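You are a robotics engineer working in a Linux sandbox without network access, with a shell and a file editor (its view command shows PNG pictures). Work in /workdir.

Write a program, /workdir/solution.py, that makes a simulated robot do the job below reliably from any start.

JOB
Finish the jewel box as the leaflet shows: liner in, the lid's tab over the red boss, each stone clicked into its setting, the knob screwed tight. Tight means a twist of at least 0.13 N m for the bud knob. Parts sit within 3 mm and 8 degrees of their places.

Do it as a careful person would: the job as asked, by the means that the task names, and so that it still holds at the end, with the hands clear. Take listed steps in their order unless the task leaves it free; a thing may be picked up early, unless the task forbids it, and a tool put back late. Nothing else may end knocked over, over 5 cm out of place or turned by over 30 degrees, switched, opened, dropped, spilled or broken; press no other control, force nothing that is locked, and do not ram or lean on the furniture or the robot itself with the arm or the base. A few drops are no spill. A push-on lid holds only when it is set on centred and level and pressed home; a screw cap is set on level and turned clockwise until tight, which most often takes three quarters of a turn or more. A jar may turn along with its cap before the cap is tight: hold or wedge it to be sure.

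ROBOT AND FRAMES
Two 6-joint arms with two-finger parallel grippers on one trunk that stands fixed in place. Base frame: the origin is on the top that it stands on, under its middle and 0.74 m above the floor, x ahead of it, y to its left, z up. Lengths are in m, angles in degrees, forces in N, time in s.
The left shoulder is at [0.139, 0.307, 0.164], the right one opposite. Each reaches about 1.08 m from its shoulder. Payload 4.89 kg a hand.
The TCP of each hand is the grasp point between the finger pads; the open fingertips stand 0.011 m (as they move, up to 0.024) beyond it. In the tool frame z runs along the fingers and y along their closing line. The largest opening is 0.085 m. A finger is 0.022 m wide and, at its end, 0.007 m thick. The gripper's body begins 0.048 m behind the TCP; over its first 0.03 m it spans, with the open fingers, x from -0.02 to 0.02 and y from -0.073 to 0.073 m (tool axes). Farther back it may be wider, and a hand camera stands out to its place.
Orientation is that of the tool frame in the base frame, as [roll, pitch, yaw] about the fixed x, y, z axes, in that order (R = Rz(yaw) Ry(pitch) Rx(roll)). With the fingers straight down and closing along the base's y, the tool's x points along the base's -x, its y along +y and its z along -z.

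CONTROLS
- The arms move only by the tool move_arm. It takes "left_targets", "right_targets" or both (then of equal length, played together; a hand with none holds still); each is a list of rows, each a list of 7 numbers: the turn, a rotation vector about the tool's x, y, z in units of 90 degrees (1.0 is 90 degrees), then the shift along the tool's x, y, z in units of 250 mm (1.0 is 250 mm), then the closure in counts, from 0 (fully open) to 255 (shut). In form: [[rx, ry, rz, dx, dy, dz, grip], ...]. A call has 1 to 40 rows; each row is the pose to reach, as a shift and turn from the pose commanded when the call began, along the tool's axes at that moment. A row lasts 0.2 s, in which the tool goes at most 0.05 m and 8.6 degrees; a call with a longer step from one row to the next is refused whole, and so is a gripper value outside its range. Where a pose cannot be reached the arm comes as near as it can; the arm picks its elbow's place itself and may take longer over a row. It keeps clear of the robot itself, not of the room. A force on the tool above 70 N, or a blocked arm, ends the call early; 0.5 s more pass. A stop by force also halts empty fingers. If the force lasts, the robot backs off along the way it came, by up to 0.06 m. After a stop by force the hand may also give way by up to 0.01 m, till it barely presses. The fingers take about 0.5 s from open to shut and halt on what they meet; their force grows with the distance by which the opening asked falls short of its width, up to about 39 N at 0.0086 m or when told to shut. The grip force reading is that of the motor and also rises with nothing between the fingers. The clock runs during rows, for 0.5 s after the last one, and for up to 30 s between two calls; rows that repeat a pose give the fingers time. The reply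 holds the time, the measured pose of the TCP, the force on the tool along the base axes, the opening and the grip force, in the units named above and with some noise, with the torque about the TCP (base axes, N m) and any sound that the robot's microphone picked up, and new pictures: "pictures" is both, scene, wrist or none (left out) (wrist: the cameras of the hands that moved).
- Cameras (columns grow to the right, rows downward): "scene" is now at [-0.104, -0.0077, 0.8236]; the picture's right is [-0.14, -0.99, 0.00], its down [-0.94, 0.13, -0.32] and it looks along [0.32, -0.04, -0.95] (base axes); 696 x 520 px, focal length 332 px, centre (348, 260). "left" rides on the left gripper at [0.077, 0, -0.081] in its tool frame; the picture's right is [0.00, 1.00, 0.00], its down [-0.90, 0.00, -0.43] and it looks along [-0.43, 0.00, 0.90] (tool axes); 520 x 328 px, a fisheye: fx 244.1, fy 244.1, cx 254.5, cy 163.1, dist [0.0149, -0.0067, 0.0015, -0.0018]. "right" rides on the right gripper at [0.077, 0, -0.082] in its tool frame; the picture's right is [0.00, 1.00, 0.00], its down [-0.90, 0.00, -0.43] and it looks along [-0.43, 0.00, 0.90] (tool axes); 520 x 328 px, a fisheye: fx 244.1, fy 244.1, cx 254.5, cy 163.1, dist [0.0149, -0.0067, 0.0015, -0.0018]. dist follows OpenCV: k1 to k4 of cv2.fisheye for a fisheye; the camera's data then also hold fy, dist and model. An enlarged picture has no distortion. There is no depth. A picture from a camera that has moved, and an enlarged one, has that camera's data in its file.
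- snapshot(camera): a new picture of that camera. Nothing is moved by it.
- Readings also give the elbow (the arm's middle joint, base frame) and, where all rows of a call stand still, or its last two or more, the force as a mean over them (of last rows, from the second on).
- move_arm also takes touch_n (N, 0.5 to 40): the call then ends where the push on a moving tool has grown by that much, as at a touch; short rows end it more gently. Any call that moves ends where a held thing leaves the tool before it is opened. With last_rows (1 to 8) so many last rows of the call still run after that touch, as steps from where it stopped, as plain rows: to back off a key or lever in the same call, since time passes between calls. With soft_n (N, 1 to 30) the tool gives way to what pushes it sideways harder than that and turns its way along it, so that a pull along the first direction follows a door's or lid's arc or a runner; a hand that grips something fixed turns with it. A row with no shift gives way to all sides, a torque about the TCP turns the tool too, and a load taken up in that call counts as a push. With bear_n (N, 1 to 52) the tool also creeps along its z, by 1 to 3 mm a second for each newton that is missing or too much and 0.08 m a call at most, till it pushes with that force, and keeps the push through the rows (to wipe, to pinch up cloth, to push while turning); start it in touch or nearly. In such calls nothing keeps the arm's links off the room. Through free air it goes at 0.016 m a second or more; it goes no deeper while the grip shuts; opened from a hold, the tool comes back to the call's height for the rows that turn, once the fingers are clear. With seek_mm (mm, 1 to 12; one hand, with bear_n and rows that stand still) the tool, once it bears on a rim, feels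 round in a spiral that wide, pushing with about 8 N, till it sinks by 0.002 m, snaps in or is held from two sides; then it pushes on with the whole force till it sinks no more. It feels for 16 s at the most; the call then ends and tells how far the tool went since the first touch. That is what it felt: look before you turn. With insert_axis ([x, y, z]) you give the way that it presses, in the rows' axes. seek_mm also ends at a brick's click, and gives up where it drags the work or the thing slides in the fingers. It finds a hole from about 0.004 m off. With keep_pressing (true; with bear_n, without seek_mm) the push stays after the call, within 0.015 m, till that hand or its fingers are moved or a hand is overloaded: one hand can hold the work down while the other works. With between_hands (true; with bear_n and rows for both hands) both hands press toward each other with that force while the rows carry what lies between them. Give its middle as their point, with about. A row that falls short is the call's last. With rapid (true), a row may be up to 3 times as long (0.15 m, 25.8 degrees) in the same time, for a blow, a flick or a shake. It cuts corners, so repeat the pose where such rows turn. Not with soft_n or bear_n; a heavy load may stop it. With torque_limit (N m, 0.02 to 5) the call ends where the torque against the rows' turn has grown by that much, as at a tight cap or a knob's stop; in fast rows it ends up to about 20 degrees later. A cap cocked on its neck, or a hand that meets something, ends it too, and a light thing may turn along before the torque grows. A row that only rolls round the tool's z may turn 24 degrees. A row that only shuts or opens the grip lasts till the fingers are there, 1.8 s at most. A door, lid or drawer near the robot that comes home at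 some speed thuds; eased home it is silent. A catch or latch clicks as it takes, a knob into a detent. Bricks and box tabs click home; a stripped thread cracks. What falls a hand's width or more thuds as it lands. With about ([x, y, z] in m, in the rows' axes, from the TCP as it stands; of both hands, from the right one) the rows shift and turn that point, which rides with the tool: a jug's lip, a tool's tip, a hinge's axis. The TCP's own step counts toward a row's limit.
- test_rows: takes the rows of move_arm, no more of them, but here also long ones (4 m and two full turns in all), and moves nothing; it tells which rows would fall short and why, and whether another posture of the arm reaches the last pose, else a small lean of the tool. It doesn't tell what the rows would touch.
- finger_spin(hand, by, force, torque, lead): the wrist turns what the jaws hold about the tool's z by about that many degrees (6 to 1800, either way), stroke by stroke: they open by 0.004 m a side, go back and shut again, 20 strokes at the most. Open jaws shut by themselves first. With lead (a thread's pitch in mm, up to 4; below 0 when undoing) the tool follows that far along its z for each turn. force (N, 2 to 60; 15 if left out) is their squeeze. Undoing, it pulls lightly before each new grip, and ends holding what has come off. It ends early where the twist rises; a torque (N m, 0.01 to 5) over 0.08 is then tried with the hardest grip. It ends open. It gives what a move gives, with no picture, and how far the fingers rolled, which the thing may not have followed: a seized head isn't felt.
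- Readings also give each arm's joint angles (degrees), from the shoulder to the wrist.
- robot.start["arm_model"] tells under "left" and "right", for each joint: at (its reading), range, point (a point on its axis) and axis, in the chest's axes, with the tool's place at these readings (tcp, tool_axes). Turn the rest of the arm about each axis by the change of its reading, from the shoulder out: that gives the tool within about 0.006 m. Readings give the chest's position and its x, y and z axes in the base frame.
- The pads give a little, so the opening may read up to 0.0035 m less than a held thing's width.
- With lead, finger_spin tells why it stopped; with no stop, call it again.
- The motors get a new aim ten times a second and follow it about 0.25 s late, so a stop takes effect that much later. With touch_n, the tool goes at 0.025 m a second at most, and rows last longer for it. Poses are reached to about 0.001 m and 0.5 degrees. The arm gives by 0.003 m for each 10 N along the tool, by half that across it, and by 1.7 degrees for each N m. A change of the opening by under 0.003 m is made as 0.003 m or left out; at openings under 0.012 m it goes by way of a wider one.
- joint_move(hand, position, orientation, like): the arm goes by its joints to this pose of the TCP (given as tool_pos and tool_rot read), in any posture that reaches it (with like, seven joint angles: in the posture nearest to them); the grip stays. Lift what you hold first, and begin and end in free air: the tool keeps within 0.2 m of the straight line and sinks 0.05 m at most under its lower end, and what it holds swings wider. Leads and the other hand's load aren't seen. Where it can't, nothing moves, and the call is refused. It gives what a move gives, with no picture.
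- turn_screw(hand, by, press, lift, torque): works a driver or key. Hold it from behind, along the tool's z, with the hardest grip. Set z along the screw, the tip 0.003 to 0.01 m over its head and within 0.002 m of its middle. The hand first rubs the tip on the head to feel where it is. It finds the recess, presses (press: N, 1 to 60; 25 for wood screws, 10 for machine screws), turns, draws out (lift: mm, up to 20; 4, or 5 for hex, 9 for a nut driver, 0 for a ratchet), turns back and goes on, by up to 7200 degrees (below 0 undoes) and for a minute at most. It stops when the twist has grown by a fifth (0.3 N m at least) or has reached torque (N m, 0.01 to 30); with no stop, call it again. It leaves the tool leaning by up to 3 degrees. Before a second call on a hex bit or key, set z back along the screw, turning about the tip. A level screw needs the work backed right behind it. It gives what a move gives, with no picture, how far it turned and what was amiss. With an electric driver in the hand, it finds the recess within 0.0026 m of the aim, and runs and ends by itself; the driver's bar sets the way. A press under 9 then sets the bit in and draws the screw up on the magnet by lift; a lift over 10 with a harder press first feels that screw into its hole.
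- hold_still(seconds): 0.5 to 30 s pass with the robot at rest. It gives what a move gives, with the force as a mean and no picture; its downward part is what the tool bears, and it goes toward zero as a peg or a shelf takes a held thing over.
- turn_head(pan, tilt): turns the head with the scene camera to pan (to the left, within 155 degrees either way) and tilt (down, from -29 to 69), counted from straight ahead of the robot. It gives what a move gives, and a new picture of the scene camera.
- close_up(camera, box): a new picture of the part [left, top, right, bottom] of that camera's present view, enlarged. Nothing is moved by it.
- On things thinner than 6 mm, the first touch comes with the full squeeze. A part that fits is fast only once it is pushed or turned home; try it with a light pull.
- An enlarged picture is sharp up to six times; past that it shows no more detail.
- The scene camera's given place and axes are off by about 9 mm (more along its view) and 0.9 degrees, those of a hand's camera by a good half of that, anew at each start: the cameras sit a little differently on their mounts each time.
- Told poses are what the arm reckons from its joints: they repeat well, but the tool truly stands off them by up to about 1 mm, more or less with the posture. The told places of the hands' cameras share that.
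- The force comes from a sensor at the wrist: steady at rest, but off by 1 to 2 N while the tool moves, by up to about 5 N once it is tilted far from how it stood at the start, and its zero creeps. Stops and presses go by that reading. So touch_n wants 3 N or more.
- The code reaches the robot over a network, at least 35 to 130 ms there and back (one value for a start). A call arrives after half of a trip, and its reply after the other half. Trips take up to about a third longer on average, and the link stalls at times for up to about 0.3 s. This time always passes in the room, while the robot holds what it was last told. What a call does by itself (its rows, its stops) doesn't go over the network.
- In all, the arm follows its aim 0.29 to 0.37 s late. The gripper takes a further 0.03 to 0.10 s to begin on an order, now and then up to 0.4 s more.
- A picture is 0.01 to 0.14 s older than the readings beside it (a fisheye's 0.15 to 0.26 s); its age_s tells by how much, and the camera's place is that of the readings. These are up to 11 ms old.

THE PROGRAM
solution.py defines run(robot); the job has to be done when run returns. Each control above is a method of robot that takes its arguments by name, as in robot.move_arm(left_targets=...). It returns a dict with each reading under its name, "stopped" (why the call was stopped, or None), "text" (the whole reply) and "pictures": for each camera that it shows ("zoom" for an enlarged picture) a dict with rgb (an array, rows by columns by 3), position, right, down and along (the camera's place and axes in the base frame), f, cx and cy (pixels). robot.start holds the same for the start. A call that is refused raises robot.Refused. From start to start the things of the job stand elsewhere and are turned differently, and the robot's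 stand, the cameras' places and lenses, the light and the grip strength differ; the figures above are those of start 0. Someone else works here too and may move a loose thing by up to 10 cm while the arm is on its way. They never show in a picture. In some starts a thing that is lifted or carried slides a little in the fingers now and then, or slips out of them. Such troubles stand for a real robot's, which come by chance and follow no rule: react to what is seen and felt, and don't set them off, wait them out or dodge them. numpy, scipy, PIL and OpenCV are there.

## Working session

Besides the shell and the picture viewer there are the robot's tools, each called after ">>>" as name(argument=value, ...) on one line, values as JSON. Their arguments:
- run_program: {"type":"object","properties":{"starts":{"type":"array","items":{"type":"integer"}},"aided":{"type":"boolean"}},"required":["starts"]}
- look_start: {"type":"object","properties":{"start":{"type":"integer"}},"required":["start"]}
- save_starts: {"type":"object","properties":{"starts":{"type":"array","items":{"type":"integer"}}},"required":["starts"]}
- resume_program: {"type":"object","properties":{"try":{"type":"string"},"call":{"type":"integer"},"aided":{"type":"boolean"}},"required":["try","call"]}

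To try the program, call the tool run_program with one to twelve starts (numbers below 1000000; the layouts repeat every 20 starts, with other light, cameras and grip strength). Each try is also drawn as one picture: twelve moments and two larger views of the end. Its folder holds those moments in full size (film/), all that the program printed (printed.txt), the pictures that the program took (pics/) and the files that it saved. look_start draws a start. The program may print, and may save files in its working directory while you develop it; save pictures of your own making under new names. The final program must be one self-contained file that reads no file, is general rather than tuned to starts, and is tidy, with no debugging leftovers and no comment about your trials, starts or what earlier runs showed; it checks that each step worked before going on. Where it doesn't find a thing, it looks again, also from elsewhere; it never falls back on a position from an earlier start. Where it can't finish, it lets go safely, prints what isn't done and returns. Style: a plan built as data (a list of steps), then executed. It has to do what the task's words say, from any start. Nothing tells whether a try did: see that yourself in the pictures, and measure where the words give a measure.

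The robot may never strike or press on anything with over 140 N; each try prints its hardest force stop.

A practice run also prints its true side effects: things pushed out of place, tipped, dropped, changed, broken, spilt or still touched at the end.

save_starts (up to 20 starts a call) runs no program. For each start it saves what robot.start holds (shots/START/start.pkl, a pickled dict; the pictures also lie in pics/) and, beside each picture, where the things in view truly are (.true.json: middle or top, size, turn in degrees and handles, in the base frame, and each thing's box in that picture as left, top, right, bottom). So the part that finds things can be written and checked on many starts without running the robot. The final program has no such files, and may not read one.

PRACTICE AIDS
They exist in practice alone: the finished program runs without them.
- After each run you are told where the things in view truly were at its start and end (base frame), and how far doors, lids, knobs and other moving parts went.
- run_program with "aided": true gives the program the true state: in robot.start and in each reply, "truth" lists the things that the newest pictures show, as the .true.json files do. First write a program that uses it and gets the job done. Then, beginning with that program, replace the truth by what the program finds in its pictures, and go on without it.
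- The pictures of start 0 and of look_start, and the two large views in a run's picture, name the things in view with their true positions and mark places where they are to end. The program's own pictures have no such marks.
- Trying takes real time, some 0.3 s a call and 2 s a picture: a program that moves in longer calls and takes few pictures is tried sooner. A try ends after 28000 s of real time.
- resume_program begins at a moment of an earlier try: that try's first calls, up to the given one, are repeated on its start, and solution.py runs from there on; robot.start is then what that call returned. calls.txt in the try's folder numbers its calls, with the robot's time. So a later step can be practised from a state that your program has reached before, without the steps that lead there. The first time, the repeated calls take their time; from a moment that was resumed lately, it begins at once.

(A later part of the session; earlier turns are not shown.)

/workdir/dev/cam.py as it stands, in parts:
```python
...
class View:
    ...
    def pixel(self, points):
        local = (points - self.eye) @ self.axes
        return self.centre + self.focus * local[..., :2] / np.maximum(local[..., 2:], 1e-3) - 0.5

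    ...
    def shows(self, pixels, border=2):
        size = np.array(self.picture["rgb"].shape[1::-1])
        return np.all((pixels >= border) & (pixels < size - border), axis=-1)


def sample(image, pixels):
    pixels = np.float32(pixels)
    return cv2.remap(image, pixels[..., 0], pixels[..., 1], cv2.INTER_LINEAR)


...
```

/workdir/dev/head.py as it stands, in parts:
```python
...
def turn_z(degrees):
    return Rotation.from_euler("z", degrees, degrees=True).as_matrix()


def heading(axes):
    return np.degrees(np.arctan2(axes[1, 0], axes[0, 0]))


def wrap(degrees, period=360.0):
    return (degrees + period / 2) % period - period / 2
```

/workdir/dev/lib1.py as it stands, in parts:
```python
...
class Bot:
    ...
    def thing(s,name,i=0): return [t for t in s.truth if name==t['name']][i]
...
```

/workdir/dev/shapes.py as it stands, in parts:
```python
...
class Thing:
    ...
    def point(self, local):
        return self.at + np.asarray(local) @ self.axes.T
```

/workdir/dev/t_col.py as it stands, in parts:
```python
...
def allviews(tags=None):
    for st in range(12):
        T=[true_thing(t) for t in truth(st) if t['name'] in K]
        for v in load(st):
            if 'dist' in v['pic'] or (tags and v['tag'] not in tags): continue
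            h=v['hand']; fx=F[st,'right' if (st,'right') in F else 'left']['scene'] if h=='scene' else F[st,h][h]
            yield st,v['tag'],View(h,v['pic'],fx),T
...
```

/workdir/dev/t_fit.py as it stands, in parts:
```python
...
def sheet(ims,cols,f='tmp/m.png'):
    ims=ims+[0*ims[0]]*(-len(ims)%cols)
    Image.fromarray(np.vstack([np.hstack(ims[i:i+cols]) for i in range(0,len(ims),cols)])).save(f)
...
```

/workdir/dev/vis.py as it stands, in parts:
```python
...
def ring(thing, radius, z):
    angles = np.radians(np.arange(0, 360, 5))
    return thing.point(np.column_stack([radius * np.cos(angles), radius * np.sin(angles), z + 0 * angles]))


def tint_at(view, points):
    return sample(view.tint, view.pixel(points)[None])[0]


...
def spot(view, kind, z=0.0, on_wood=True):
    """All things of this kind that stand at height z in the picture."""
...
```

```bash
cd /workdir; cat dev/vis.py; cat dev/kin.py; cat dev/lib1.py
```

```text
# ---------------------------------------------------------------- finding things

# How red/green and green/blue change from the surroundings to each colour. Copper's depends on the light.
TOWARD = {"turquoise": (-1.0, 0.0), "blue": (0.0, -1.0), "red": (0.9, -0.4), "gold": (0.0, 1.0)}
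ON_TABLE = np.array([0.01, 0.01, 1e-5, 1e-5, 1e-5, 0.3])


def outline(view, thing, count=120):
    """Points of the thing (in its own frame) along its outline in the picture, with the outward normals."""
    body = thing.kind.body
    pixels = view.pixel(thing.point(body))
    start = cv2.convexHull(np.float32(pixels), returnPoints=False)[:, 0]
    end = np.roll(start, -1)
    sides = pixels[end] - pixels[start]
    lengths = np.linalg.norm(sides, axis=1)
    along = np.interp(np.linspace(0, lengths.sum(), count, endpoint=False), np.r_[0, lengths.cumsum()], range(len(start) + 1))
    side, share = along.astype(int), (along % 1)[:, None]
    normals = sides[side][:, ::-1] * [1, -1] / lengths[side, None]
    return body[start[side]] * (1 - share) + body[end[side]] * share, normals


def find_edges(view, colour, pixels, normals, reach):
    """How far along each normal the colour ends, and how clearly. Shadows keep the hue, so they leave no edge."""
    steps = np.arange(-reach - 1.5, reach + 1.6, 0.5)
    lines = pixels[:, None] + steps[:, None] * normals[:, None]
    rgb = sample(view.rgb, lines)
    inner, outer = rgb[:, :-4], rgb[:, 4:]
    change = inner[..., :2] * outer[..., 1:] - inner[..., 1:] * outer[..., :2]
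    level = (inner[..., :2] + outer[..., :2]) * (inner[..., 1:] + outer[..., 1:]) / 4 + 1
    hue = sample(view.tint, lines)[:, :-4, :2]
    toward = TOWARD.get(colour) or hue / np.maximum(np.linalg.norm(hue, axis=2, keepdims=True), 0.12)
    strength = (change / level * toward).sum(axis=2)
    rank = strength[:, 1:-1]
    if colour == "gold":  # a gleam along the edge looks like an edge too: take the outermost
        peak = (rank > 0.07) & (rank >= strength[:, :-2]) & (rank >= strength[:, 2:])
        rank = np.where(peak & (hue[:, 1:-1, 1] > 0.15), 100 + steps[3:-3], rank)
    row, best = np.arange(len(pixels)), rank.argmax(axis=1) + 1
    scale = (toward / level)[row, best]
    around = [(change[row, best + k] * scale).sum(axis=1) for k in (-1, 0, 1)]
    return steps[best + 2] + 0.5 * np.clip(summit(*around), -2, 2), around[1] * view.shows(pixels, 4)


def fit(view, thing, spread=ON_TABLE, reach=0.005):
    """Lays the thing's outline on the picture's edges. `spread` is how freely it may shift and turn.

    Gives the fitted thing and the share of its outline that lies on an edge."""
    def moved(change):
        return Thing(thing.kind, thing.at + change[:3], Rotation.from_rotvec(change[3:]).as_matrix() @ thing.axes)

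    widest = reach * view.focus / ((thing.at - view.eye) @ view.axes[:, 2])
    change = np.zeros(6)
    for span in np.ceil(np.maximum([widest, widest / 2, widest / 4, 3, 3], 3)):
        points, normals = outline(view, moved(change))
        pixels = view.pixel(moved(change).point(points))
        offset, strength = find_edges(view, thing.kind.colour, pixels, normals, span)
        weight = np.clip(strength / 0.15, 0, 1) ** 2

        def misses(x):
            return ((view.pixel(moved(x).point(points)) - pixels) * normals).sum(axis=1) - offset

        for _ in range(4):
            miss = misses(change)
            slope = np.column_stack([misses(change + 1e-5 * unit) - miss for unit in np.eye(6)]) / 1e-5
            trust = weight / (1 + (miss / (0.2 * span)) ** 2) / 10
            change = change - np.linalg.solve(slope.T * trust @ slope + np.diag(spread ** -2.0),
                                              slope.T @ (trust * miss) + change / spread ** 2)
    return moved(change), np.mean((strength > 0.05) & (np.abs(misses(change)) < 1.2))


def colour_mask(view, colour):
    red, yellow, light = np.moveaxis(view.tint, -1, 0)
    glare = (light > 0.3) & (np.hypot(red, yellow) > 0.12) & (red > -0.4)
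    mask = {"turquoise": red < -0.4,
            "blue": yellow < -0.6,
            "red": (red > 0.3) & (yellow < 0.4 * red),
            "gold": (yellow > 0.17) & (yellow > 1.2 * red) & (red > -0.4),
            "copper": (red > 0.12) & (yellow > 0.3 * red) & (yellow < 1.2 * red) | glare}[colour]
    return cv2.morphologyEx(mask.astype(np.uint8), cv2.MORPH_CLOSE, np.ones((3, 3)))


def ring(thing, radius, z):
    angles = np.radians(np.arange(0, 360, 5))
    return thing.point(np.column_stack([radius * np.cos(angles), radius * np.sin(angles), z + 0 * angles]))


def tint_at(view, points):
    return sample(view.tint, view.pixel(points)[None])[0]


def is_engraved(view, thing):
    """Whether the dark circle round the lid's stud shows."""
    shade = [np.clip(tint_at(view, ring(thing, r, 0.0085))[:, 2], -2, 2) for r in (0.0283, 0.0308, 0.0333)]
    return np.median((shade[0] + shade[2]) / 2 - shade[1])


def spot(view, kind, z=0.0, on_wood=True):
    """All things of this kind that stand at height z in the picture."""
    found = []
    blobs, _ = cv2.findContours(colour_mask(view, kind.colour), cv2.RETR_LIST, cv2.CHAIN_APPROX_NONE)
    for blob in blobs:
        hull = cv2.convexHull(blob)[:, 0]
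        if len(hull) < 4 or cv2.contourArea(blob, oriented=True) > 0:
            continue
        top = kind.body[:, 2].max() if kind.square else kind.height / 2
        (x, y), _, angle = cv2.minAreaRect(np.float32(view.level(hull, z + top)[:, :2] * 1000))
        thing = Thing(kind, np.array([x / 1000, y / 1000, z]), turn_z(angle))
        drawn = cv2.convexHull(np.float32(view.pixel(thing.point(kind.body))))[:, 0]
        if not 0.55 < cv2.contourArea(hull) / cv2.contourArea(drawn) < 1.5:
            continue
        starts = (0, 30, 60) if kind is TURQUOISE else (0,)
        thing, share = max((fit(view, replace(thing, axes=turn_z(angle + extra)), reach=0.003 + 0.08 * kind.half)
                            for extra in starts), key=lambda result: result[1])
        around = view.pixel(ring(thing, kind.half * 1.45 + 0.008, z))
        thing.info = share, sample(view.wood, around[None]).mean(), is_engraved(view, thing), cv2.contourArea(hull) / cv2.contourArea(drawn)
        found.append(thing)
    return found


import numpy as np
from scipy.spatial.transform import Rotation

UP = np.array([0.0, 0.0, 1.0])
MIRROR = {"right": np.array([1.0, 1.0, 1.0]), "left": np.array([1.0, -1.0, 1.0])}
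FOOT = np.array([0.06, -0.42, 0.0])
JOINT_LOW = np.array([-168.0, -93.0, 4.0, -64.0, -168.0, -171.0])
JOINT_HIGH = np.array([168.0, 110.0, 162.0, 271.0, 168.0, 171.0])

def rot_z(deg):
    c, s = np.cos(np.radians(deg)), np.sin(np.radians(deg))
    return np.array([[c, -s, 0], [s, c, 0], [0, 0, 1.0]])

def down(yaw, lean=0.0):
    c, s = np.cos(np.radians(lean)), np.sin(np.radians(lean))
    return rot_z(yaw) @ np.array([[c, 0, -s], [0, -1.0, 0], [-s, 0, -c]])

def skeleton(hand, q):
    q1, q2, q3, q4, q5, q6 = np.radians(np.atleast_2d(q)).T[:, :, None]
    out = np.cos(q1) * [1, 0, 0] + np.sin(q1) * [0, 1, 0]
    side = np.cross(UP, out)
    hub = FOOT + 0.164 * UP + 0 * out
    elbow = hub + 0.425 * (np.sin(q2) * out + np.cos(q2) * UP)
    wrist = elbow + 0.392 * (np.sin(q2 + q3) * out + np.cos(q2 + q3) * UP)
    link = np.cos(q2 + q3 - q4) * out - np.sin(q2 + q3 - q4) * UP
    z = np.cos(q5) * side + np.sin(q5) * np.cross(side, link)
    x = -link * np.cos(q6) - np.cross(z, link) * np.sin(q6)
    tcp = wrist + 0.134 * side + 0.1 * link + 0.242 * z
    hub, side, elbow, wrist, link, x, z, tcp = (v * MIRROR[hand] for v in (hub, side, elbow, wrist, link, x, z, tcp))
    return dict(hub=hub, side=side, elbow=elbow, wrist=wrist, link=link, tcp=tcp, axes=np.stack([x, np.cross(z, x), z], -1))

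def solve_arm(hand, p, R, flip=False):
    x, z = R[:, 0] * MIRROR[hand], R[:, 2] * MIRROR[hand]
    centre = p * MIRROR[hand] - 0.242 * z - FOOT - 0.164 * UP
    span = np.hypot(*centre[:2])
    if span < 0.14:
        return None
    q1 = np.arctan2(centre[1], centre[0]) - np.arcsin(0.134 / span)
    out = np.array([np.cos(q1), np.sin(q1), 0])
    side = np.cross(UP, out)
    q5 = np.arccos(z @ side) * (-1 if flip else 1)
    link = np.cross(z, side) / np.sin(q5)
    r, h = (centre - 0.1 * link) @ out, (centre - 0.1 * link)[2]
    bend = (r * r + h * h - 0.425 ** 2 - 0.392 ** 2) / (2 * 0.425 * 0.392)
    if abs(bend) > 1:
        return None
    q3 = np.arccos(bend)
    q2 = np.arctan2(r, h) - np.arctan2(0.392 * np.sin(q3), 0.425 + 0.392 * bend)
    q4 = (q2 + q3 - np.arctan2(-link[2], link @ out) + 1.3) % (2 * np.pi) - 1.3
    q6 = np.arctan2(-x @ np.cross(z, link), -x @ link)
    q = np.degrees([q1, q2, q3, q4, q5, q6])
    return q if np.all((q > JOINT_LOW) & (q < JOINT_HIGH)) else None

def limbs(hand, q, width=0.085):
    """capsules: name -> (a, b, radius)"""
    k = skeleton(hand, q)
    hub, side, elbow, wrist, link, tcp = (k[n] for n in ("hub", "side", "elbow", "wrist", "link", "tcp"))
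    tool = lambda *v: tcp + k["axes"] @ np.array(v)
    half = width / 2
    knuckle = 0.040 + 0.25 * half
    c = {
        "foot": (hub - 0.164 * UP, hub - 0.15 * UP, 0.076),
        "column": (hub - 0.164 * UP, hub + 0.02 * UP, 0.06),
        "shoulder": (hub, hub + 0.158 * side, 0.06),
        "upper": (hub + 0.138 * side, elbow + 0.138 * side, 0.05),
        "elbow": (elbow + 0.007 * side, elbow + 0.15 * side, 0.056),
        "fore": (elbow + 0.007 * side, wrist + 0.007 * side, 0.04),
        "wrist1": (wrist - 0.013 * side, wrist + 0.13 * side, 0.04),
        "wrist2": (wrist + 0.134 * side - 0.02 * link, wrist + 0.134 * side + 0.11 * link, 0.04),
        "wrist3": (tool(0, 0, -0.262), tool(0, 0, -0.11), 0.04),
        "knuckles": (tool(0, -knuckle, -0.065), tool(0, knuckle, -0.065), 0.022),
        "finger1": (tool(0, -knuckle, -0.055), tool(0, -half - 0.002, 0.005), 0.013),
        "finger2": (tool(0, knuckle, -0.055), tool(0, half + 0.002, 0.005), 0.013),
        "camera": (tool(0.03, 0, -0.11), tool(0.078, 0, -0.095), 0.025),
    }
    return c

def seg_dist(a, b, c, d):
    u, v, w = b - a, d - c, a - c
    dot = lambda x, y: (x * y).sum(-1)
    uu, vv, uv, uw, vw = dot(u, u), dot(v, v), dot(u, v), dot(u, w), dot(v, w)
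    s = np.clip((uv * vw - vv * uw) / np.maximum(uu * vv - uv * uv, 1e-12), 0, 1)
    t = np.clip((uv * s + vw) / vv, 0, 1)
    s = np.clip((uv * t - uw) / uu, 0, 1)
    return np.linalg.norm(w + s[..., None] * u - t[..., None] * v, axis=-1)

MAST = {"mast": (np.array([0.0, 0, 0.12]), np.array([-0.16, 0, 0.8]), 0.018),
        "plinth": (np.array([0.0, 0, 0.0]), np.array([0.0, 0, 0.03]), 0.055),
        "neck": (np.array([0.0, 0, 0.0]), np.array([0.0, 0, 0.08]), 0.04)}
def gaps(hand, q, other_q, width=0.085):
    me = limbs(hand, q, width)
    ot = limbs("left" if hand == "right" else "right", other_q)
    out = {}
    names = list(me)
    for n in names[2:]:
        a, b, r = me[n]
        for m, (c, d, s) in list(MAST.items()) + [("o_" + k, v) for k, v in ot.items()]:
            out[n, m] = seg_dist(a, b, c, d) - r - s
    for n in names[6:]:
        for m in names[:4] + (["fore"] if n in ("camera", "knuckles", "finger1", "finger2") else []):
            a, b, r = me[n]; c, d, s = me[m]
            out[n, m] = seg_dist(a, b, c, d) - r - s
    return out
import re
PARK=np.array([-150,-15,80,65,90,0.])
class Bot:
    def __init__(s,robot):
        s.robot=robot; s.r=robot.start; s.g={'left':0,'right':0}; s.truth=robot.start.get('truth')
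    def pose(s,h): return np.array(s.r[h+'_tool_pos']),Rotation.from_euler('xyz',s.r[h+'_tool_rot'],degrees=True).as_matrix()
    def q(s,h):
        j=s.r[h+'_joint angles']; return np.array(j[:2]+j[3:])
    def row(s,h,p,R,g):
        p0,R0=s.pose(h)
        return list(Rotation.from_matrix(R0.T@R).as_rotvec()/(np.pi/2))+list(R0.T@(p-p0)/0.25)+[g]
    def say(s,h,tag=''):
        r=s.r
        known=('stopped','text','time','pictures','truth','chest position','chest axes','head pan, tilt')
        ex={k:v for k,v in r.items() if k not in known and not k.startswith(('left_','right_')) and 'joints allow' not in k}
        print(tag,h,r['time'],r['stopped'],r[h+'_tool_pos'],r[h+'_tool_rot'],'F',r[h+'_ft_force'],'M',r[h+'_moment'],'w',r[h+'_width'],r[h+'_finger_force'],ex or '')
    def send(s,h,rows,tag='',**kw):
        for i in range(0,1):
            s.r=s.robot.move_arm(**{h+'_targets':rows},**kw)
        s.say(h,tag); return s.r
    def go(s,h,p,R=None,g=None,step=0.045,hold=0,tag='',**kw):
        p0,R0=s.pose(h); p=np.array(p,float)
        if R is None: R=R0
        if g is not None: s.g[h]=g
        rv=Rotation.from_matrix(R0.T@R).as_rotvec()
        n=int(max(1,np.ceil(np.linalg.norm(p-p0)/step),np.ceil(np.degrees(np.linalg.norm(rv))/8)))
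        rows=[list(rv*k/n/(np.pi/2))+list(R0.T@(p-p0)*k/n/0.25)+[s.g[h]] for k in range(1,n+1)]
        return s.send(h,rows+[rows[-1]]*hold,tag,**kw)
    def by(s,h,d,**kw): return s.go(h,s.pose(h)[0]+np.array(d),**kw)
    def grip(s,h,g,**kw):
        s.g[h]=g; return s.send(h,[[0]*6+[g]]*2,'grip',**kw)
    def jm(s,h,q):
        k=skeleton(h,q)
        s.r=s.robot.joint_move(hand=h,position=list(k['tcp'][0]),orientation=list(Rotation.from_matrix(k['axes'][0]).as_euler('xyz',degrees=True)),like=list(q[:2])+[0]+list(q[2:]))
        s.say(h,'jm')
    def park(s,h):
        q=s.q(h); s.jm(h,[min(q[0],10),-10,90,80,90,0]); s.jm(h,[-70,-10,90,80,90,0]); s.jm(h,PARK)
    def unpark(s,h):
        s.jm(h,[-70,-10,90,80,90,0]); s.jm(h,[10,-10,100,90,90,0])
    def to(s,h,p,R,**kw):
        """straight line, yaw by the way the last joint allows"""
        p=np.array(p,float); p0,R0=s.pose(h); q0=s.q(h); q1=solve_arm(h,p,R)
        assert q1 is not None
        if abs((q1[5]-q1[0])-(q0[5]-q0[0]))>150:
            qm=(q0+q1)/2; s.go(h,(p+p0)/2,skeleton(h,qm)['axes'][0])
        return s.go(h,p,R,**kw)
    def thing(s,name,i=0): return [t for t in s.truth if name==t['name']][i]
    def zoom(s,h,P,half=50):
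        p,R=s.pose(h); c=R.T@(np.array(P)-p)-np.array([0.077,0,-0.0815])
        v=np.array([c[1],c@[-0.9035,0,-0.4286],c@[-0.4286,0,0.9035]])
        t=np.arctan2(np.hypot(*v[:2]),v[2]); u=np.array([254.5,163.1])+244*t*v[:2]/np.hypot(*v[:2])
        b=[u[0]-half,u[1]-half,u[0]+half,u[1]+half]
        b=[int(x) for x in np.clip(b,0,[520,328,520,328])]
        return s.robot.close_up(camera=h,box=b)
def counts(w): return int(round(np.interp(w,[0,0.018,0.032,0.052,0.0852],[255,200,160,100,0])))
_say=Bot.say
def say(s,h,tag=''):
    r=s.r
    known=('stopped','text','time','pictures','truth','chest position','chest axes','head pan, tilt')
    ex={k:v for k,v in r.items() if k not in known and not k.startswith(('left_','right_','stopped in')) and 'joints allow' not in k}
    st=r['stopped']
    if st and 'as much as was asked' in st and 'force on the tool' in st: st='TOUCH'
    print(tag,h[0],r['time'],st or '',r[h+'_tool_pos'],r[h+'_tool_rot'],'F',r[h+'_ft_force'],'M',r[h+'_moment'],'w',r[h+'_width'],r[h+'_finger_force'],ex or '')
Bot.say=say
```

```bash
cd /workdir; cat dev/data.py dev/t_cal.py dev/t_fit.py dev/t_col.py dev/t_spot.py dev/e7.py dev/mont.py; ls runs | tail -30; ls shots | head -30
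```

```text
import pickle,glob,json,os,numpy as np
from PIL import Image
def load(st):
    for r in ('017','015'):
        f=f'/workdir/runs/{r}_start{st}/views.pkl'
        if os.path.exists(f): return pickle.load(open(f,'rb'))
    out=[]
    tags=['scene']*2+['cal']*4+['liner']*2+['lid']
    for f,t in zip(sorted(glob.glob(f'/workdir/runs/017_start{st}/pics/*zoom.png')),tags):
        p=json.load(open(f[:-3]+'json')); p['rgb']=np.array(Image.open(f).convert('RGB'))
        out.append(dict(pic=p,hand='scene' if t=='scene' else 'left',tag=t,pose=None))
    return out
def truth(st):
    T={}
    for f in glob.glob(f'/workdir/shots/{st%20}/pics/*.true.json'):
        for t in json.load(open(f))['things']: T[t['name'],tuple(t['centre'])]=t
    return list(T.values())
import time,sys,pickle
exec(open('dev/head.py').read()+open('dev/cam.py').read().replace('    if min(np.sum(agreeing','    print("  n",len(matches),[int(np.sum(agreeing[:,:2]==i)) for i in range(len(views))],"med %.3f"%(1e3*np.median(np.linalg.norm(gaps(values,matches),axis=1))))\n    if min(np.sum(agreeing'))
sys.path.insert(0,'dev'); from data import *
F={}
for st in range(12):
    V=load(st)
    for h in ('left','right'):
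        c=[v for v in V if v['hand']==h and v['tag']=='cal']
        if not c: continue
        mid=np.mean([v['pic']['position'] for v in c],0)
        views=[View(v['hand'],v['pic']) for v in c+[v for v in V if v['tag']=='scene']]
        t=time.time()
        try: f=calibrate(views,mid)
        except Trouble as e: print(st,h,e); continue
        print(st,h,round(time.time()-t,1),*[(k,np.degrees(x[:3]).round(2).tolist(),(x[3:]*1e3).round(1).tolist()) for k,x in f.items()])
        F[st,h]=f
pickle.dump(F,open('tmp/fix.pkl','wb'))
import time,sys,pickle
exec(''.join(open(f'dev/{n}.py').read() for n in ('head','cam','shapes','vis')))
sys.path.insert(0,'dev'); from data import *
F=pickle.load(open('tmp/fix.pkl','rb'))
K={'square turquoise stone':TURQUOISE,'round coral stone':CORAL,'round lapis stone':LAPIS,'lotus collar':COLLAR,'bud knob':KNOB,'velvet liner':LINER,'jewel box lid':LID,'jewel box':BOX}
TAG={'liner':'velvet liner','lid':'jewel box lid','box':'jewel box'}
def true_thing(t):
    k=K[t['name']]; yaw=t['yaw']-(90 if k in(LID,BOX) else 0); at=np.array(t['centre'])*[1,1,0]
    if k is LID: at=at-turn_z(yaw)@[0.008,0,0]
    return Thing(k,at,turn_z(yaw))
def draw(view,thing,size=260,pad=1.25):
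    pts,n=outline(view,thing,60); uv=view.pixel(thing.point(pts))
    c=(uv.min(0)+uv.max(0))/2; r=(uv.max(0)-uv.min(0)).max()/2*pad; s=size/(2*r)
    M=np.array([[s,0,size/2-s*c[0]],[0,s,size/2-s*c[1]]])
    im=cv2.warpAffine(view.picture['rgb'],M,(size,size),flags=cv2.INTER_CUBIC)
    for p in uv@M[:,:2].T+M[:,2]: cv2.circle(im,(int(p[0]*16),int(p[1]*16)),12,(255,255,255),-1,cv2.LINE_AA,4)
    return im
def sheet(ims,cols,f='tmp/m.png'):
    ims=ims+[0*ims[0]]*(-len(ims)%cols)
    Image.fromarray(np.vstack([np.hstack(ims[i:i+cols]) for i in range(0,len(ims),cols)])).save(f)
def cases(starts=range(12)):
    for st in starts:
        T=[t for t in truth(st) if t['name'] in K]
        for v in load(st):
            name=TAG.get(v['tag'],v['tag'])
            if name not in K: continue
            view=View(v['hand'],v['pic'],F[st,v['hand']][v['hand']])
            c=view.eye+view.axes@[0,0,0.18]
            if v['pose'] is not None: c=v['pose'][0]
            yield st,view,min((true_thing(t) for t in T if t['name']==name),key=lambda t:np.linalg.norm(t.at[:2]-c[:2]))
if __name__=='__main__':
  ims=[]
  for st,view,t in cases():
    if t.kind.name.split()[0] not in sys.argv[1:]: continue
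    f,s=fit(view,t); g,s2=fit(view,f,np.array([0.01,0.01,0.01,1e-5,1e-5,0.3]),0.001)
    print(st,t.kind.name[:6],int(view.focus),((f.at-t.at)[:2]*1e3).round(2),round(wrap(heading(f.axes)-heading(t.axes)),2) if t.kind.square else '',round(s,2),'| z %.2f'%(g.at[2]*1e3),round(s2,2))
    ims.append(draw(view,f,300))
  sheet(ims,6)
exec(open('dev/t_fit.py').read().split("if __name__")[0])
import collections
D=collections.defaultdict(list)
def allviews(tags=None):
    for st in range(12):
        T=[true_thing(t) for t in truth(st) if t['name'] in K]
        for v in load(st):
            if 'dist' in v['pic'] or (tags and v['tag'] not in tags): continue
            h=v['hand']; fx=F[st,'right' if (st,'right') in F else 'left']['scene'] if h=='scene' else F[st,h][h]
            yield st,v['tag'],View(h,v['pic'],fx),T
if __name__=='__main__':
  rng=np.random.default_rng(0)
  for st,tag,view,T in allviews():
    for t in T:
        uv=view.pixel(t.point(t.kind.body))
        if not view.shows(uv).all() or (view.camera!='scene' and view.pixel(t.at)[1]>370): continue
        f,s=fit(view,t,reach=0.003)
        if s<0.4: continue
        m=np.zeros(view.tint.shape[:2],np.uint8); cv2.fillConvexPoly(m,cv2.convexHull(np.int32(view.pixel(f.point(t.kind.body)).round())),1); m=cv2.erode(m,np.ones((3,3)))
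        px=view.tint[m>0]; D[t.kind.name,view.camera=='scene'].append(np.median(px,0))
        D['px',t.kind.name].append(px[rng.integers(len(px),size=100)])
    if view.camera=='scene' or tag=='cal':
        P=np.c_[rng.uniform(-0.08,0.3,400),rng.uniform(-0.3,0.33,400),np.zeros(400)]
        P=P[[min(np.linalg.norm(p-t.at)-t.kind.half*1.5-0.025 for t in T)>0 and np.hypot(*p[:2])>0.1 for p in P]]; uv=view.pixel(P); uv=uv[view.shows(uv)]
        D['px','wood'].append(sample(view.tint,uv[None])[0])
  im=np.full((900,1500,3),255,np.uint8)
  for k,v in D.items():
    if k[0]!='px': v=np.array(v); print(k,len(v),v.min(0).round(2),v.max(0).round(2))
  col={'wood':(0,0,0),'box':(200,200,0),'lid':(130,160,0),'liner':(150,0,100),'turquoise stone':(0,200,200),'coral stone':(255,0,0),'lapis stone':(0,0,255),'lotus collar':(255,130,60),'bud knob':(0,160,0)}
  for n,c in list(col.items())[::-1]:
    for a,b,l in np.vstack(D['px',n])[::2]:
        cv2.circle(im,(int(450+a*250),int(450-b*250)),1,c,-1)
        if n in('wood','lotus collar','bud knob'): cv2.circle(im,(int(1150+(a+b)*150),int(450-l*250)),1,c,-1)
  for k in np.arange(-1.5,1.6,0.5): cv2.line(im,(int(450+k*250),0),(int(450+k*250),900),(190,190,190)); cv2.line(im,(0,int(450+k*250)),(1500,int(450+k*250)),(190,190,190))
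  Image.fromarray(im).save('tmp/m.png')
exec(open('dev/t_col.py').read().split("if __name__=='__main__':\n  rng")[0])
R=collections.defaultdict(list); bad=[]; t0=time.time(); n=0
for st,tag,view,T in allviews():
    n+=1
    if not any(t.kind is BOX for t in T): T.append(Thing(BOX,np.array([0.131,{2:0,7:0}.get(st,-0.05),0])))
    for k in K.values():
        S=spot(view,k)
        for s in S:
            d=min([(np.linalg.norm((s.at-t.at)[:2]),i) for i,t in enumerate(T) if t.kind is k])
            ok=d[0]<0.006
            R[k.name,view.camera=='scene',ok].append((*s.info,d[0]*1e3,abs(wrap(heading(s.axes)-heading(T[d[1]].axes),90))*k.square))
            if not ok and s.info[0]>0.4 and s.info[1]>0.3 and k not in(BOX,LID): bad.append(draw(view,s,150,2)); print('false',st,tag,k.name,s.at.round(3),np.round(s.info,2))
        for t in T:
            uv=view.pixel(t.point(k.body))
            if t.kind is k and view.shows(uv).all() and (view.camera=='scene' or uv[:,1].max()<385) and not any(np.linalg.norm(s.at-t.at)<0.006 and s.info[0]>0.45 for s in S):
                print('miss',st,tag,k.name,[np.round(s.info,2) for s in S if np.linalg.norm(s.at-t.at)<0.02]); bad.append(draw(view,t,150,2))
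print((time.time()-t0)/n)
for k in sorted(R):
    v=np.array(R[k]); print(k,len(v),v.min(0).round(2).tolist(),v.max(0).round(2).tolist())
sheet(bad,10)
def run(robot):
    b=Bot(robot)
    out=[]
    def shot(h,box,tag):
        r=robot.close_up(camera=h,box=box)
        out.append(dict(pic=r['pictures']['zoom'],hand=h,tag=tag,pose=b.pose(h) if h!='scene' else None,width=b.r.get(h+'_width'),truth=r.get('truth')))
    Bot.say=lambda s,h,tag='': print(s.r['stopped']) if s.r['stopped'] or 'out of reach' in s.r['text'] else None
    b.park('right'); b.park('left')
    s=robot.start['pictures']['scene']; A=np.column_stack([s['right'],s['down'],s['along']])
    for y0,y1 in ((-0.05,0.46),(-0.46,0.05)):
        c=(np.array([[x,y,0] for x in (-0.14,0.38) for y in (y0,y1)])-s['position'])@A
        uv=c[:,:2]/c[:,2:]*s['f']+[s['cx'],s['cy']]
        shot('scene',[int(v) for v in np.r_[uv.min(0),uv.max(0)]],'scene')
    b.truth=out[0]['truth']+out[1]['truth']
    CAL=((0.21,0.10,0.11,110),(0.15,0.10,0.19,200),(0.15,0.18,0.11,290),(0.21,0.18,0.19,380))
    h='left'; b.unpark(h)
    for x,y,z,yaw in CAL:
        b.to(h,[x,-y,z],down(-yaw),hold=2); shot(h,[110,0,400,240],'cal')
    B=[150,40,360,250]
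    c=np.array(b.thing('velvet liner')['centre'])*[1,1,0]; y=b.thing('velvet liner')['yaw']
    b.to(h,c+[0,0,0.11],down(y),hold=2); shot(h,B,'liner')
    b.to(h,c+[0,0,0.11],down(y+150),hold=2); shot(h,B,'liner')
    b.to(h,c+[0,0,0.14],down(30))
    c=np.array(b.thing('jewel box lid')['centre'])*[1,1,0]; y=b.thing('jewel box lid')['yaw']-90
    b.to(h,c+[0,0,0.14],down(0))
    b.to(h,c+[0,0,0.09],down(0),hold=2); shot(h,B,'lid')
    b.to(h,c+[0,0,0.14],down(0))
    b.to(h,[0.2,-0.15,0.15],down(0))
    bx=np.array(b.thing('jewel box')['centre'])*[1,1,0]
    b.to(h,bx+[0.02,0,0.14],down(0),hold=2); shot(h,B,'box')
    b.to(h,bx+[0.02,0,0.14],down(90),hold=2); shot(h,B,'box')
    b.go(h,[0.4,0.2,0.25],down(120))
    b.park('left')
    b.unpark('right'); h='right'
    for x,y,z,yaw in CAL:
        b.to(h,[x,y,z],down(yaw),hold=2); shot(h,[110,0,400,240],'cal')
    b.grip(h,counts(0.04))
    T=out[0]['truth']
    for name in ('square turquoise stone','round coral stone','round lapis stone','lotus collar','bud knob'):
        for t in T:
            c=np.array(t['centre'])*[1,1,0]
            if t['name']==name and c[0]>0.05 and 0.04<c[1] and np.hypot(c[0]-0.06,c[1]-0.42)>0.19 and np.hypot(*c[:2])>0.15 and np.abs(c-bx).max()>0.12:
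                b.to(h,c+[0,0,0.12],down(360))
                for yaw in (360,200 if c[0]>0.14 else 280):
                    b.to(h,c+[0,0,0.065],down(yaw),hold=2); shot(h,B,name)
                b.by(h,[0,0,0.06]); break
    import pickle; pickle.dump(out,open('views.pkl','wb'))
import sys
from PIL import Image, ImageDraw
def mont(files,out,cols=2,scale=1.0):
    ims=[Image.open(f).convert('RGB') for f in files]
    ims=[m.resize((int(m.width*scale),int(m.height*scale)),Image.LANCZOS) if scale!=1 else m for m in ims]
    w=max(m.width for m in ims);h=max(m.height for m in ims)
    o=Image.new('RGB',(w*cols,h*((len(ims)+cols-1)//cols)))
    for i,m in enumerate(ims):
        ImageDraw.Draw(m).text((3,3),files[i].split('/')[-1],fill=(255,255,0))
        o.paste(m,(w*(i%cols),h*(i//cols)))
    o.save(out)
if __name__=='__main__':
    mont(sys.argv[3:],'tmp/m.png',int(sys.argv[1]),float(sys.argv[2]))
004_start2
004_start3
005_start0
006_start0
007_start1
008_start1
009_start1
010_start1
011_start1
012_start1
013_start1
014_start1
015_start0
015_start1
016_start1
017_start10
017_start11
017_start2
017_start3
017_start4
017_start5
017_start6
017_start7
017_start8
017_start9
018_start2
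018_start4
018_start6
018_start7
018_start8
0
1
10
11
12
13
14
15
16
17
18
19
2
3
4
5
6
7
8
9
```

View /workdir/start0/pics/000_scene.png

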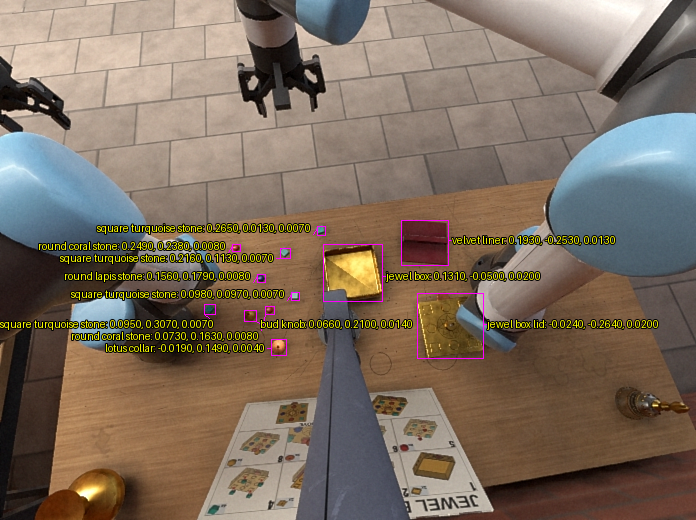

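```bash
cd /workdir; cat > dev/t_show.py <<'E'
exec(open('dev/t_col.py').read().split("if __name__=='__main__':\n  rng")[0])
ims=[]
for st,tag,view,T in allviews(sys.argv[1].split(',')):
    if st in eval(sys.argv[2]): ims.append(cv2.resize(view.picture['rgb'],(400,400)))
sheet(ims,4)
E
python3 dev/t_show.py lid,box,liner '(2,4,6)'
```

```text
(no output)
```

View /workdir/tmp/m.png

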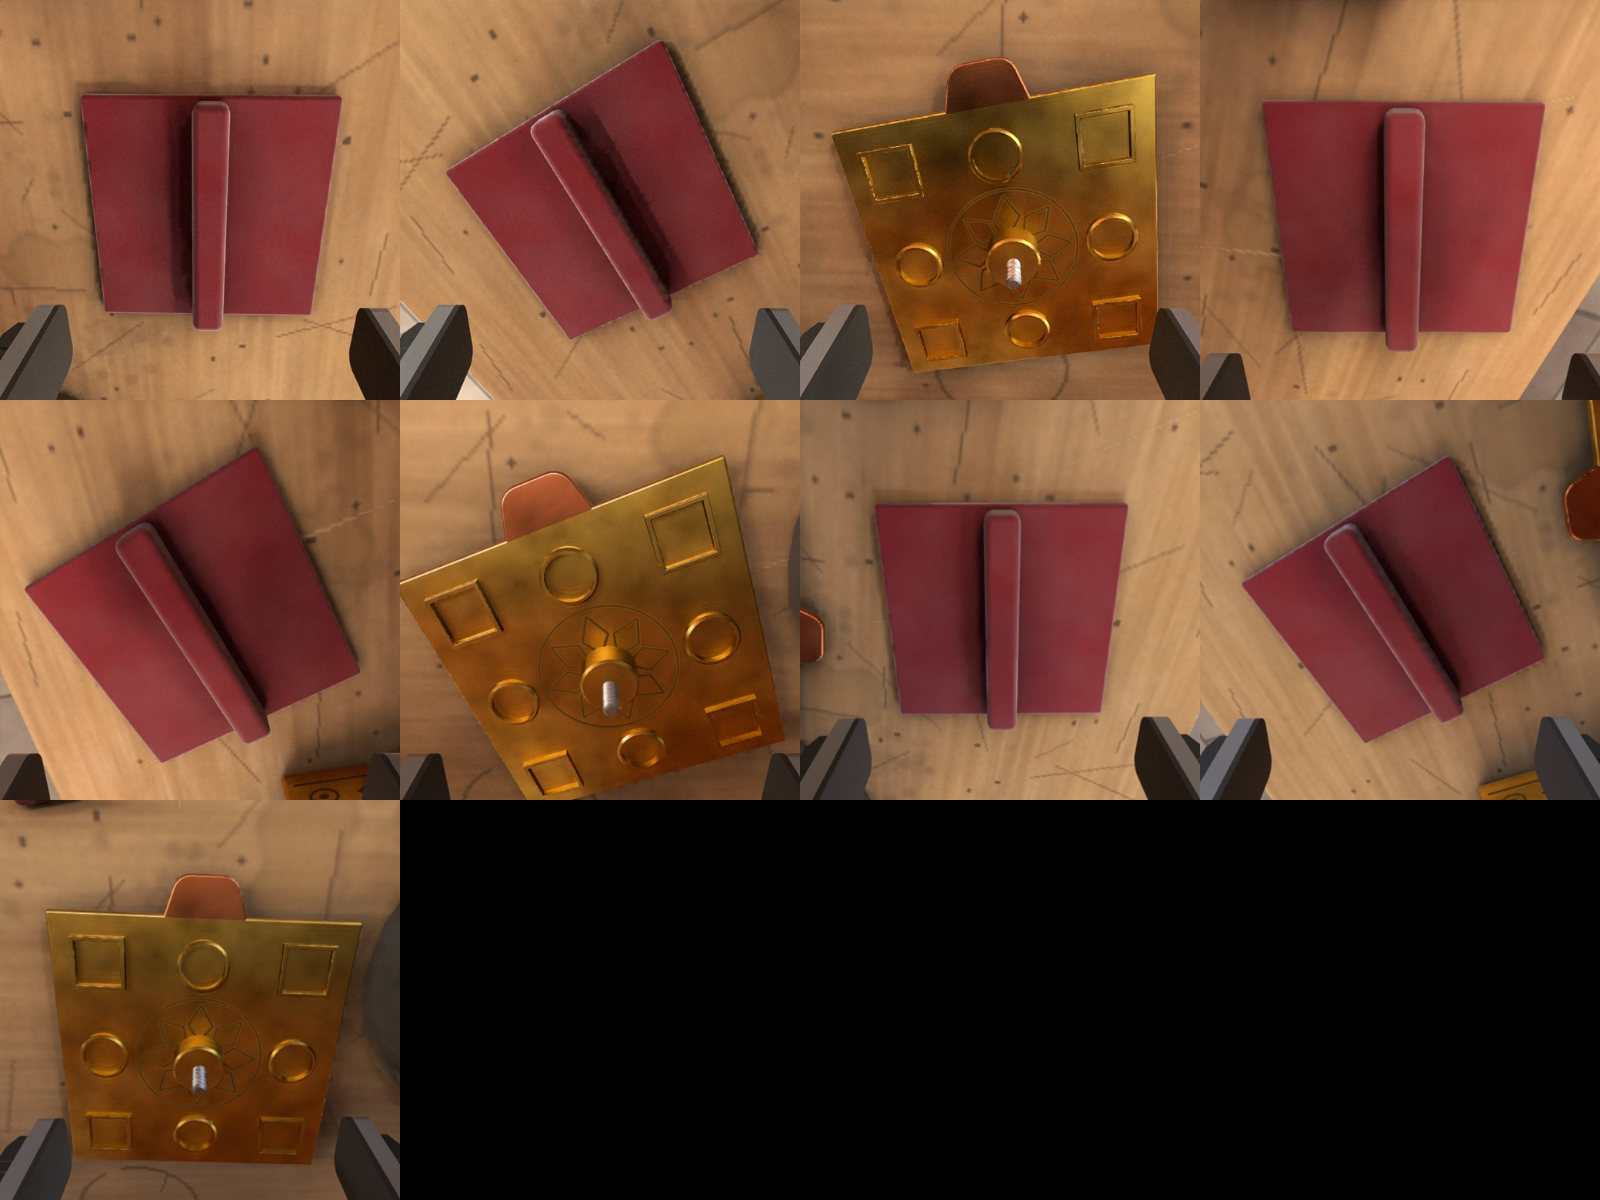

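```bash
cd /workdir; cat > dev/t_show2.py <<'E'
exec(open('dev/t_col.py').read().split("if __name__=='__main__':\n  rng")[0])
ims=[]
for st,tag,view,T in allviews(sys.argv[1].split(',')):
    if st in eval(sys.argv[2]): print(st,tag,view.picture['rgb'].shape,view.focus); ims.append(cv2.resize(view.picture['rgb'],(520,520)))
sheet(ims,3)
E
python3 dev/t_show2.py scene,box '(3,5,10)'; for d in runs/018*; do ls $d; done | head -20
```

```text
3 scene (520, 696, 3) 663.5
3 scene (520, 696, 3) 728.5
5 scene (520, 696, 3) 740.1
5 scene (520, 696, 3) 779.4
5 box (520, 520, 3) 517.0
5 box (520, 520, 3) 517.0
10 scene (520, 696, 3) 658.3
10 scene (520, 696, 3) 723.6
10 box (520, 520, 3) 517.0
10 box (520, 520, 3) 517.0
calls.txt
film
film.png
pics
printed.txt
solution.py
calls.txt
film
film.png
pics
printed.txt
solution.py
calls.txt
film
film.png
pics
printed.txt
solution.py
calls.txt
film
```

View /workdir/tmp/m.png

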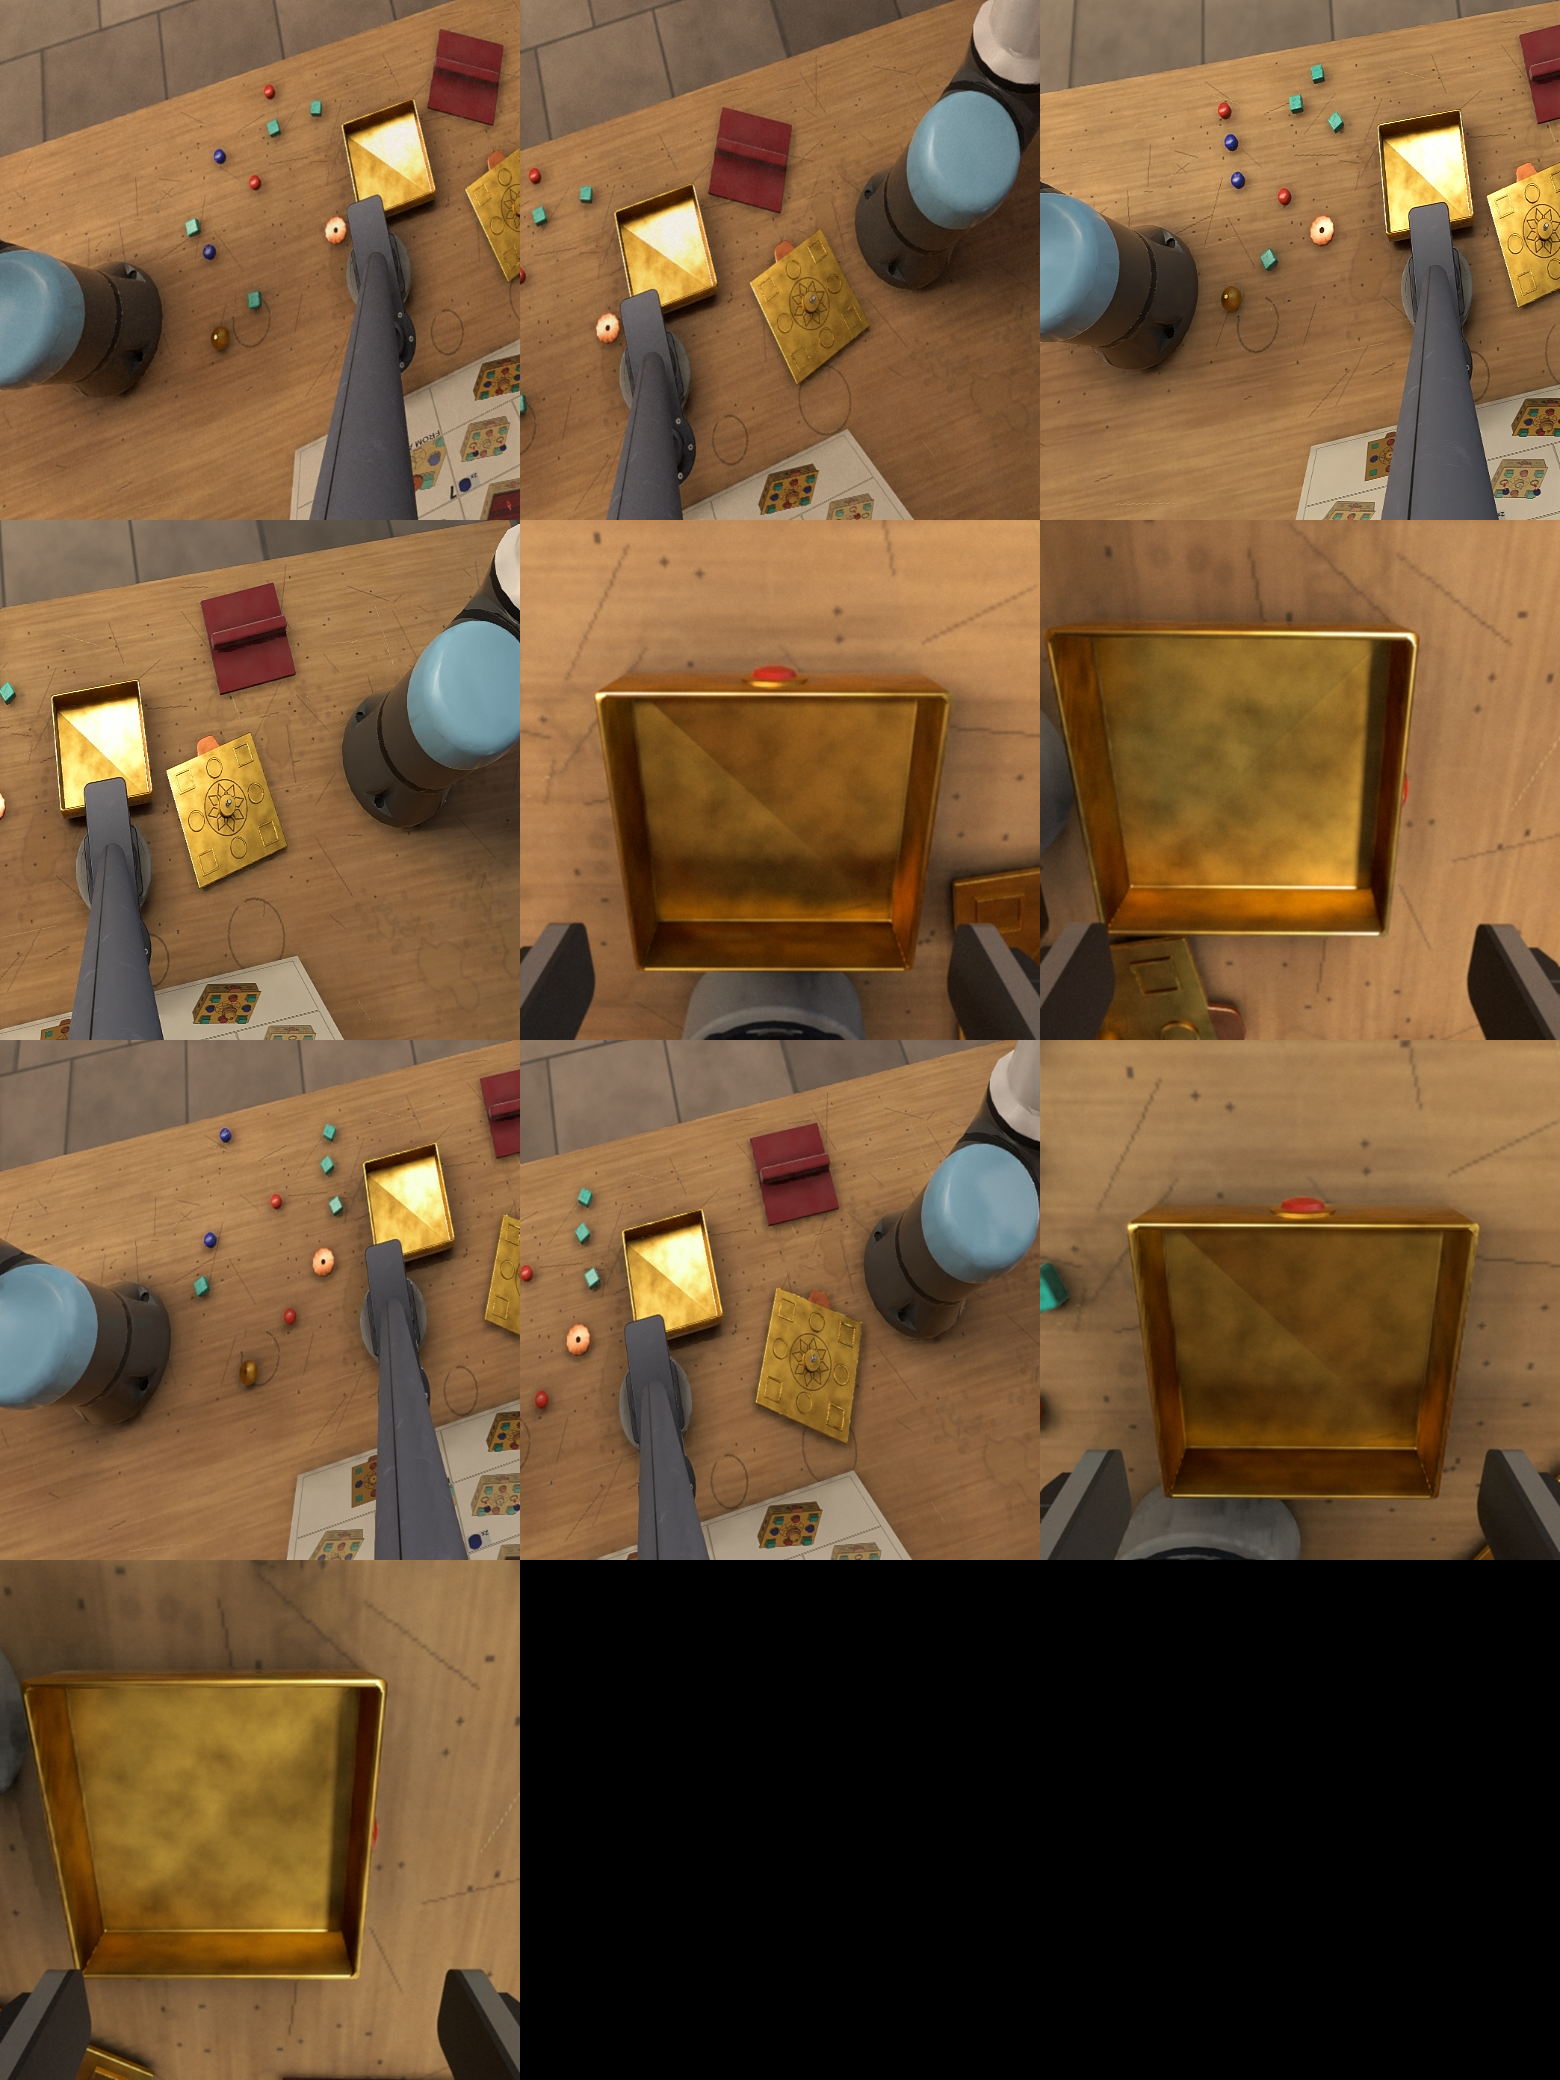

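```bash
cd /workdir; cat > dev/t_feat.py <<'E'
exec(open('dev/t_col.py').read().split("if __name__=='__main__':\n  rng")[0])
def top(view,thing,z,half=0.09,n=300):
    t=np.linspace(half,-half,n); Y,X=np.meshgrid(t,t)
    P=thing.point(np.dstack([X,Y,0*X+z]))
    return sample(view.picture['rgb'],view.pixel(P))
ims=[]
for st,tag,view,T in allviews(['lid','scene']):
    for t in T:
        if t.kind is LID and view.shows(view.pixel(t.point(t.kind.body))).mean()>0.7 and st>1:
            S=[s for s in spot(view,LID) if np.linalg.norm(s.at-t.at)<0.1]
            if not S: print(st,tag,'none'); continue
            s=S[0]; s.axes=turn_z(heading(t.axes)+wrap(heading(s.axes)-heading(t.axes),90))
            rs=np.arange(0.024,0.036,0.0005)
            prof=[np.median(tint_at(view,ring(s,r,0.0085))[:,2]) for r in rs]
            print(st,tag,np.round(s.info,2),'dip',rs[np.argmin(prof-cv2.blur(np.array(prof),(1,7))[:,0])].round(4), (np.array(prof)-cv2.blur(np.array(prof),(1,7))[:,0]).min().round(2))
            ims.append(top(view,s,0.0085))
sheet(ims[:20],5)
E
python3 dev/t_feat.py
```

```text
2 scene [0.61 1.   0.05 1.06] dip 0.028 -0.05
2 lid [ 0.72  0.62 -0.07  1.02] dip 0.0325 -0.03
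3 scene [0.62 1.   0.08 1.03] dip 0.0295 -0.05
3 lid [ 0.78  0.47 -0.02  1.01] dip 0.03 -0.05
4 scene [0.67 0.89 0.09 1.02] dip 0.0295 -0.04
5 scene [0.5  1.   0.15 0.99] dip 0.0295 -0.1
5 lid [ 0.86  0.69 -0.02  1.01] dip 0.026 -0.01
6 scene [0.52 0.93 0.12 1.04] dip 0.0305 -0.05
6 lid [ 0.88  0.68 -0.06  1.01] dip 0.032 -0.02
7 scene [0.82 1.   0.13 1.01] dip 0.03 -0.1
7 lid [ 0.86  0.37 -0.03  1.  ] dip 0.03 -0.03
8 scene [0.75 0.93 0.09 0.99] dip 0.03 -0.06
8 lid [ 0.77  0.53 -0.    0.99] dip 0.03 -0.03
9 scene [0.54 0.91 0.02 1.05] dip 0.032 -0.02
9 lid [0.25 0.44 0.   0.68] dip 0.031 -0.02
10 scene [0.62 1.   0.05 1.04] dip 0.028 -0.03
10 lid [ 0.63  0.7  -0.01  1.02] dip 0.0305 -0.03
11 scene [0.57 0.88 0.08 1.05] dip 0.0305 -0.03
11 lid [0.78 0.57 0.03 1.01] dip 0.0325 -0.02
```

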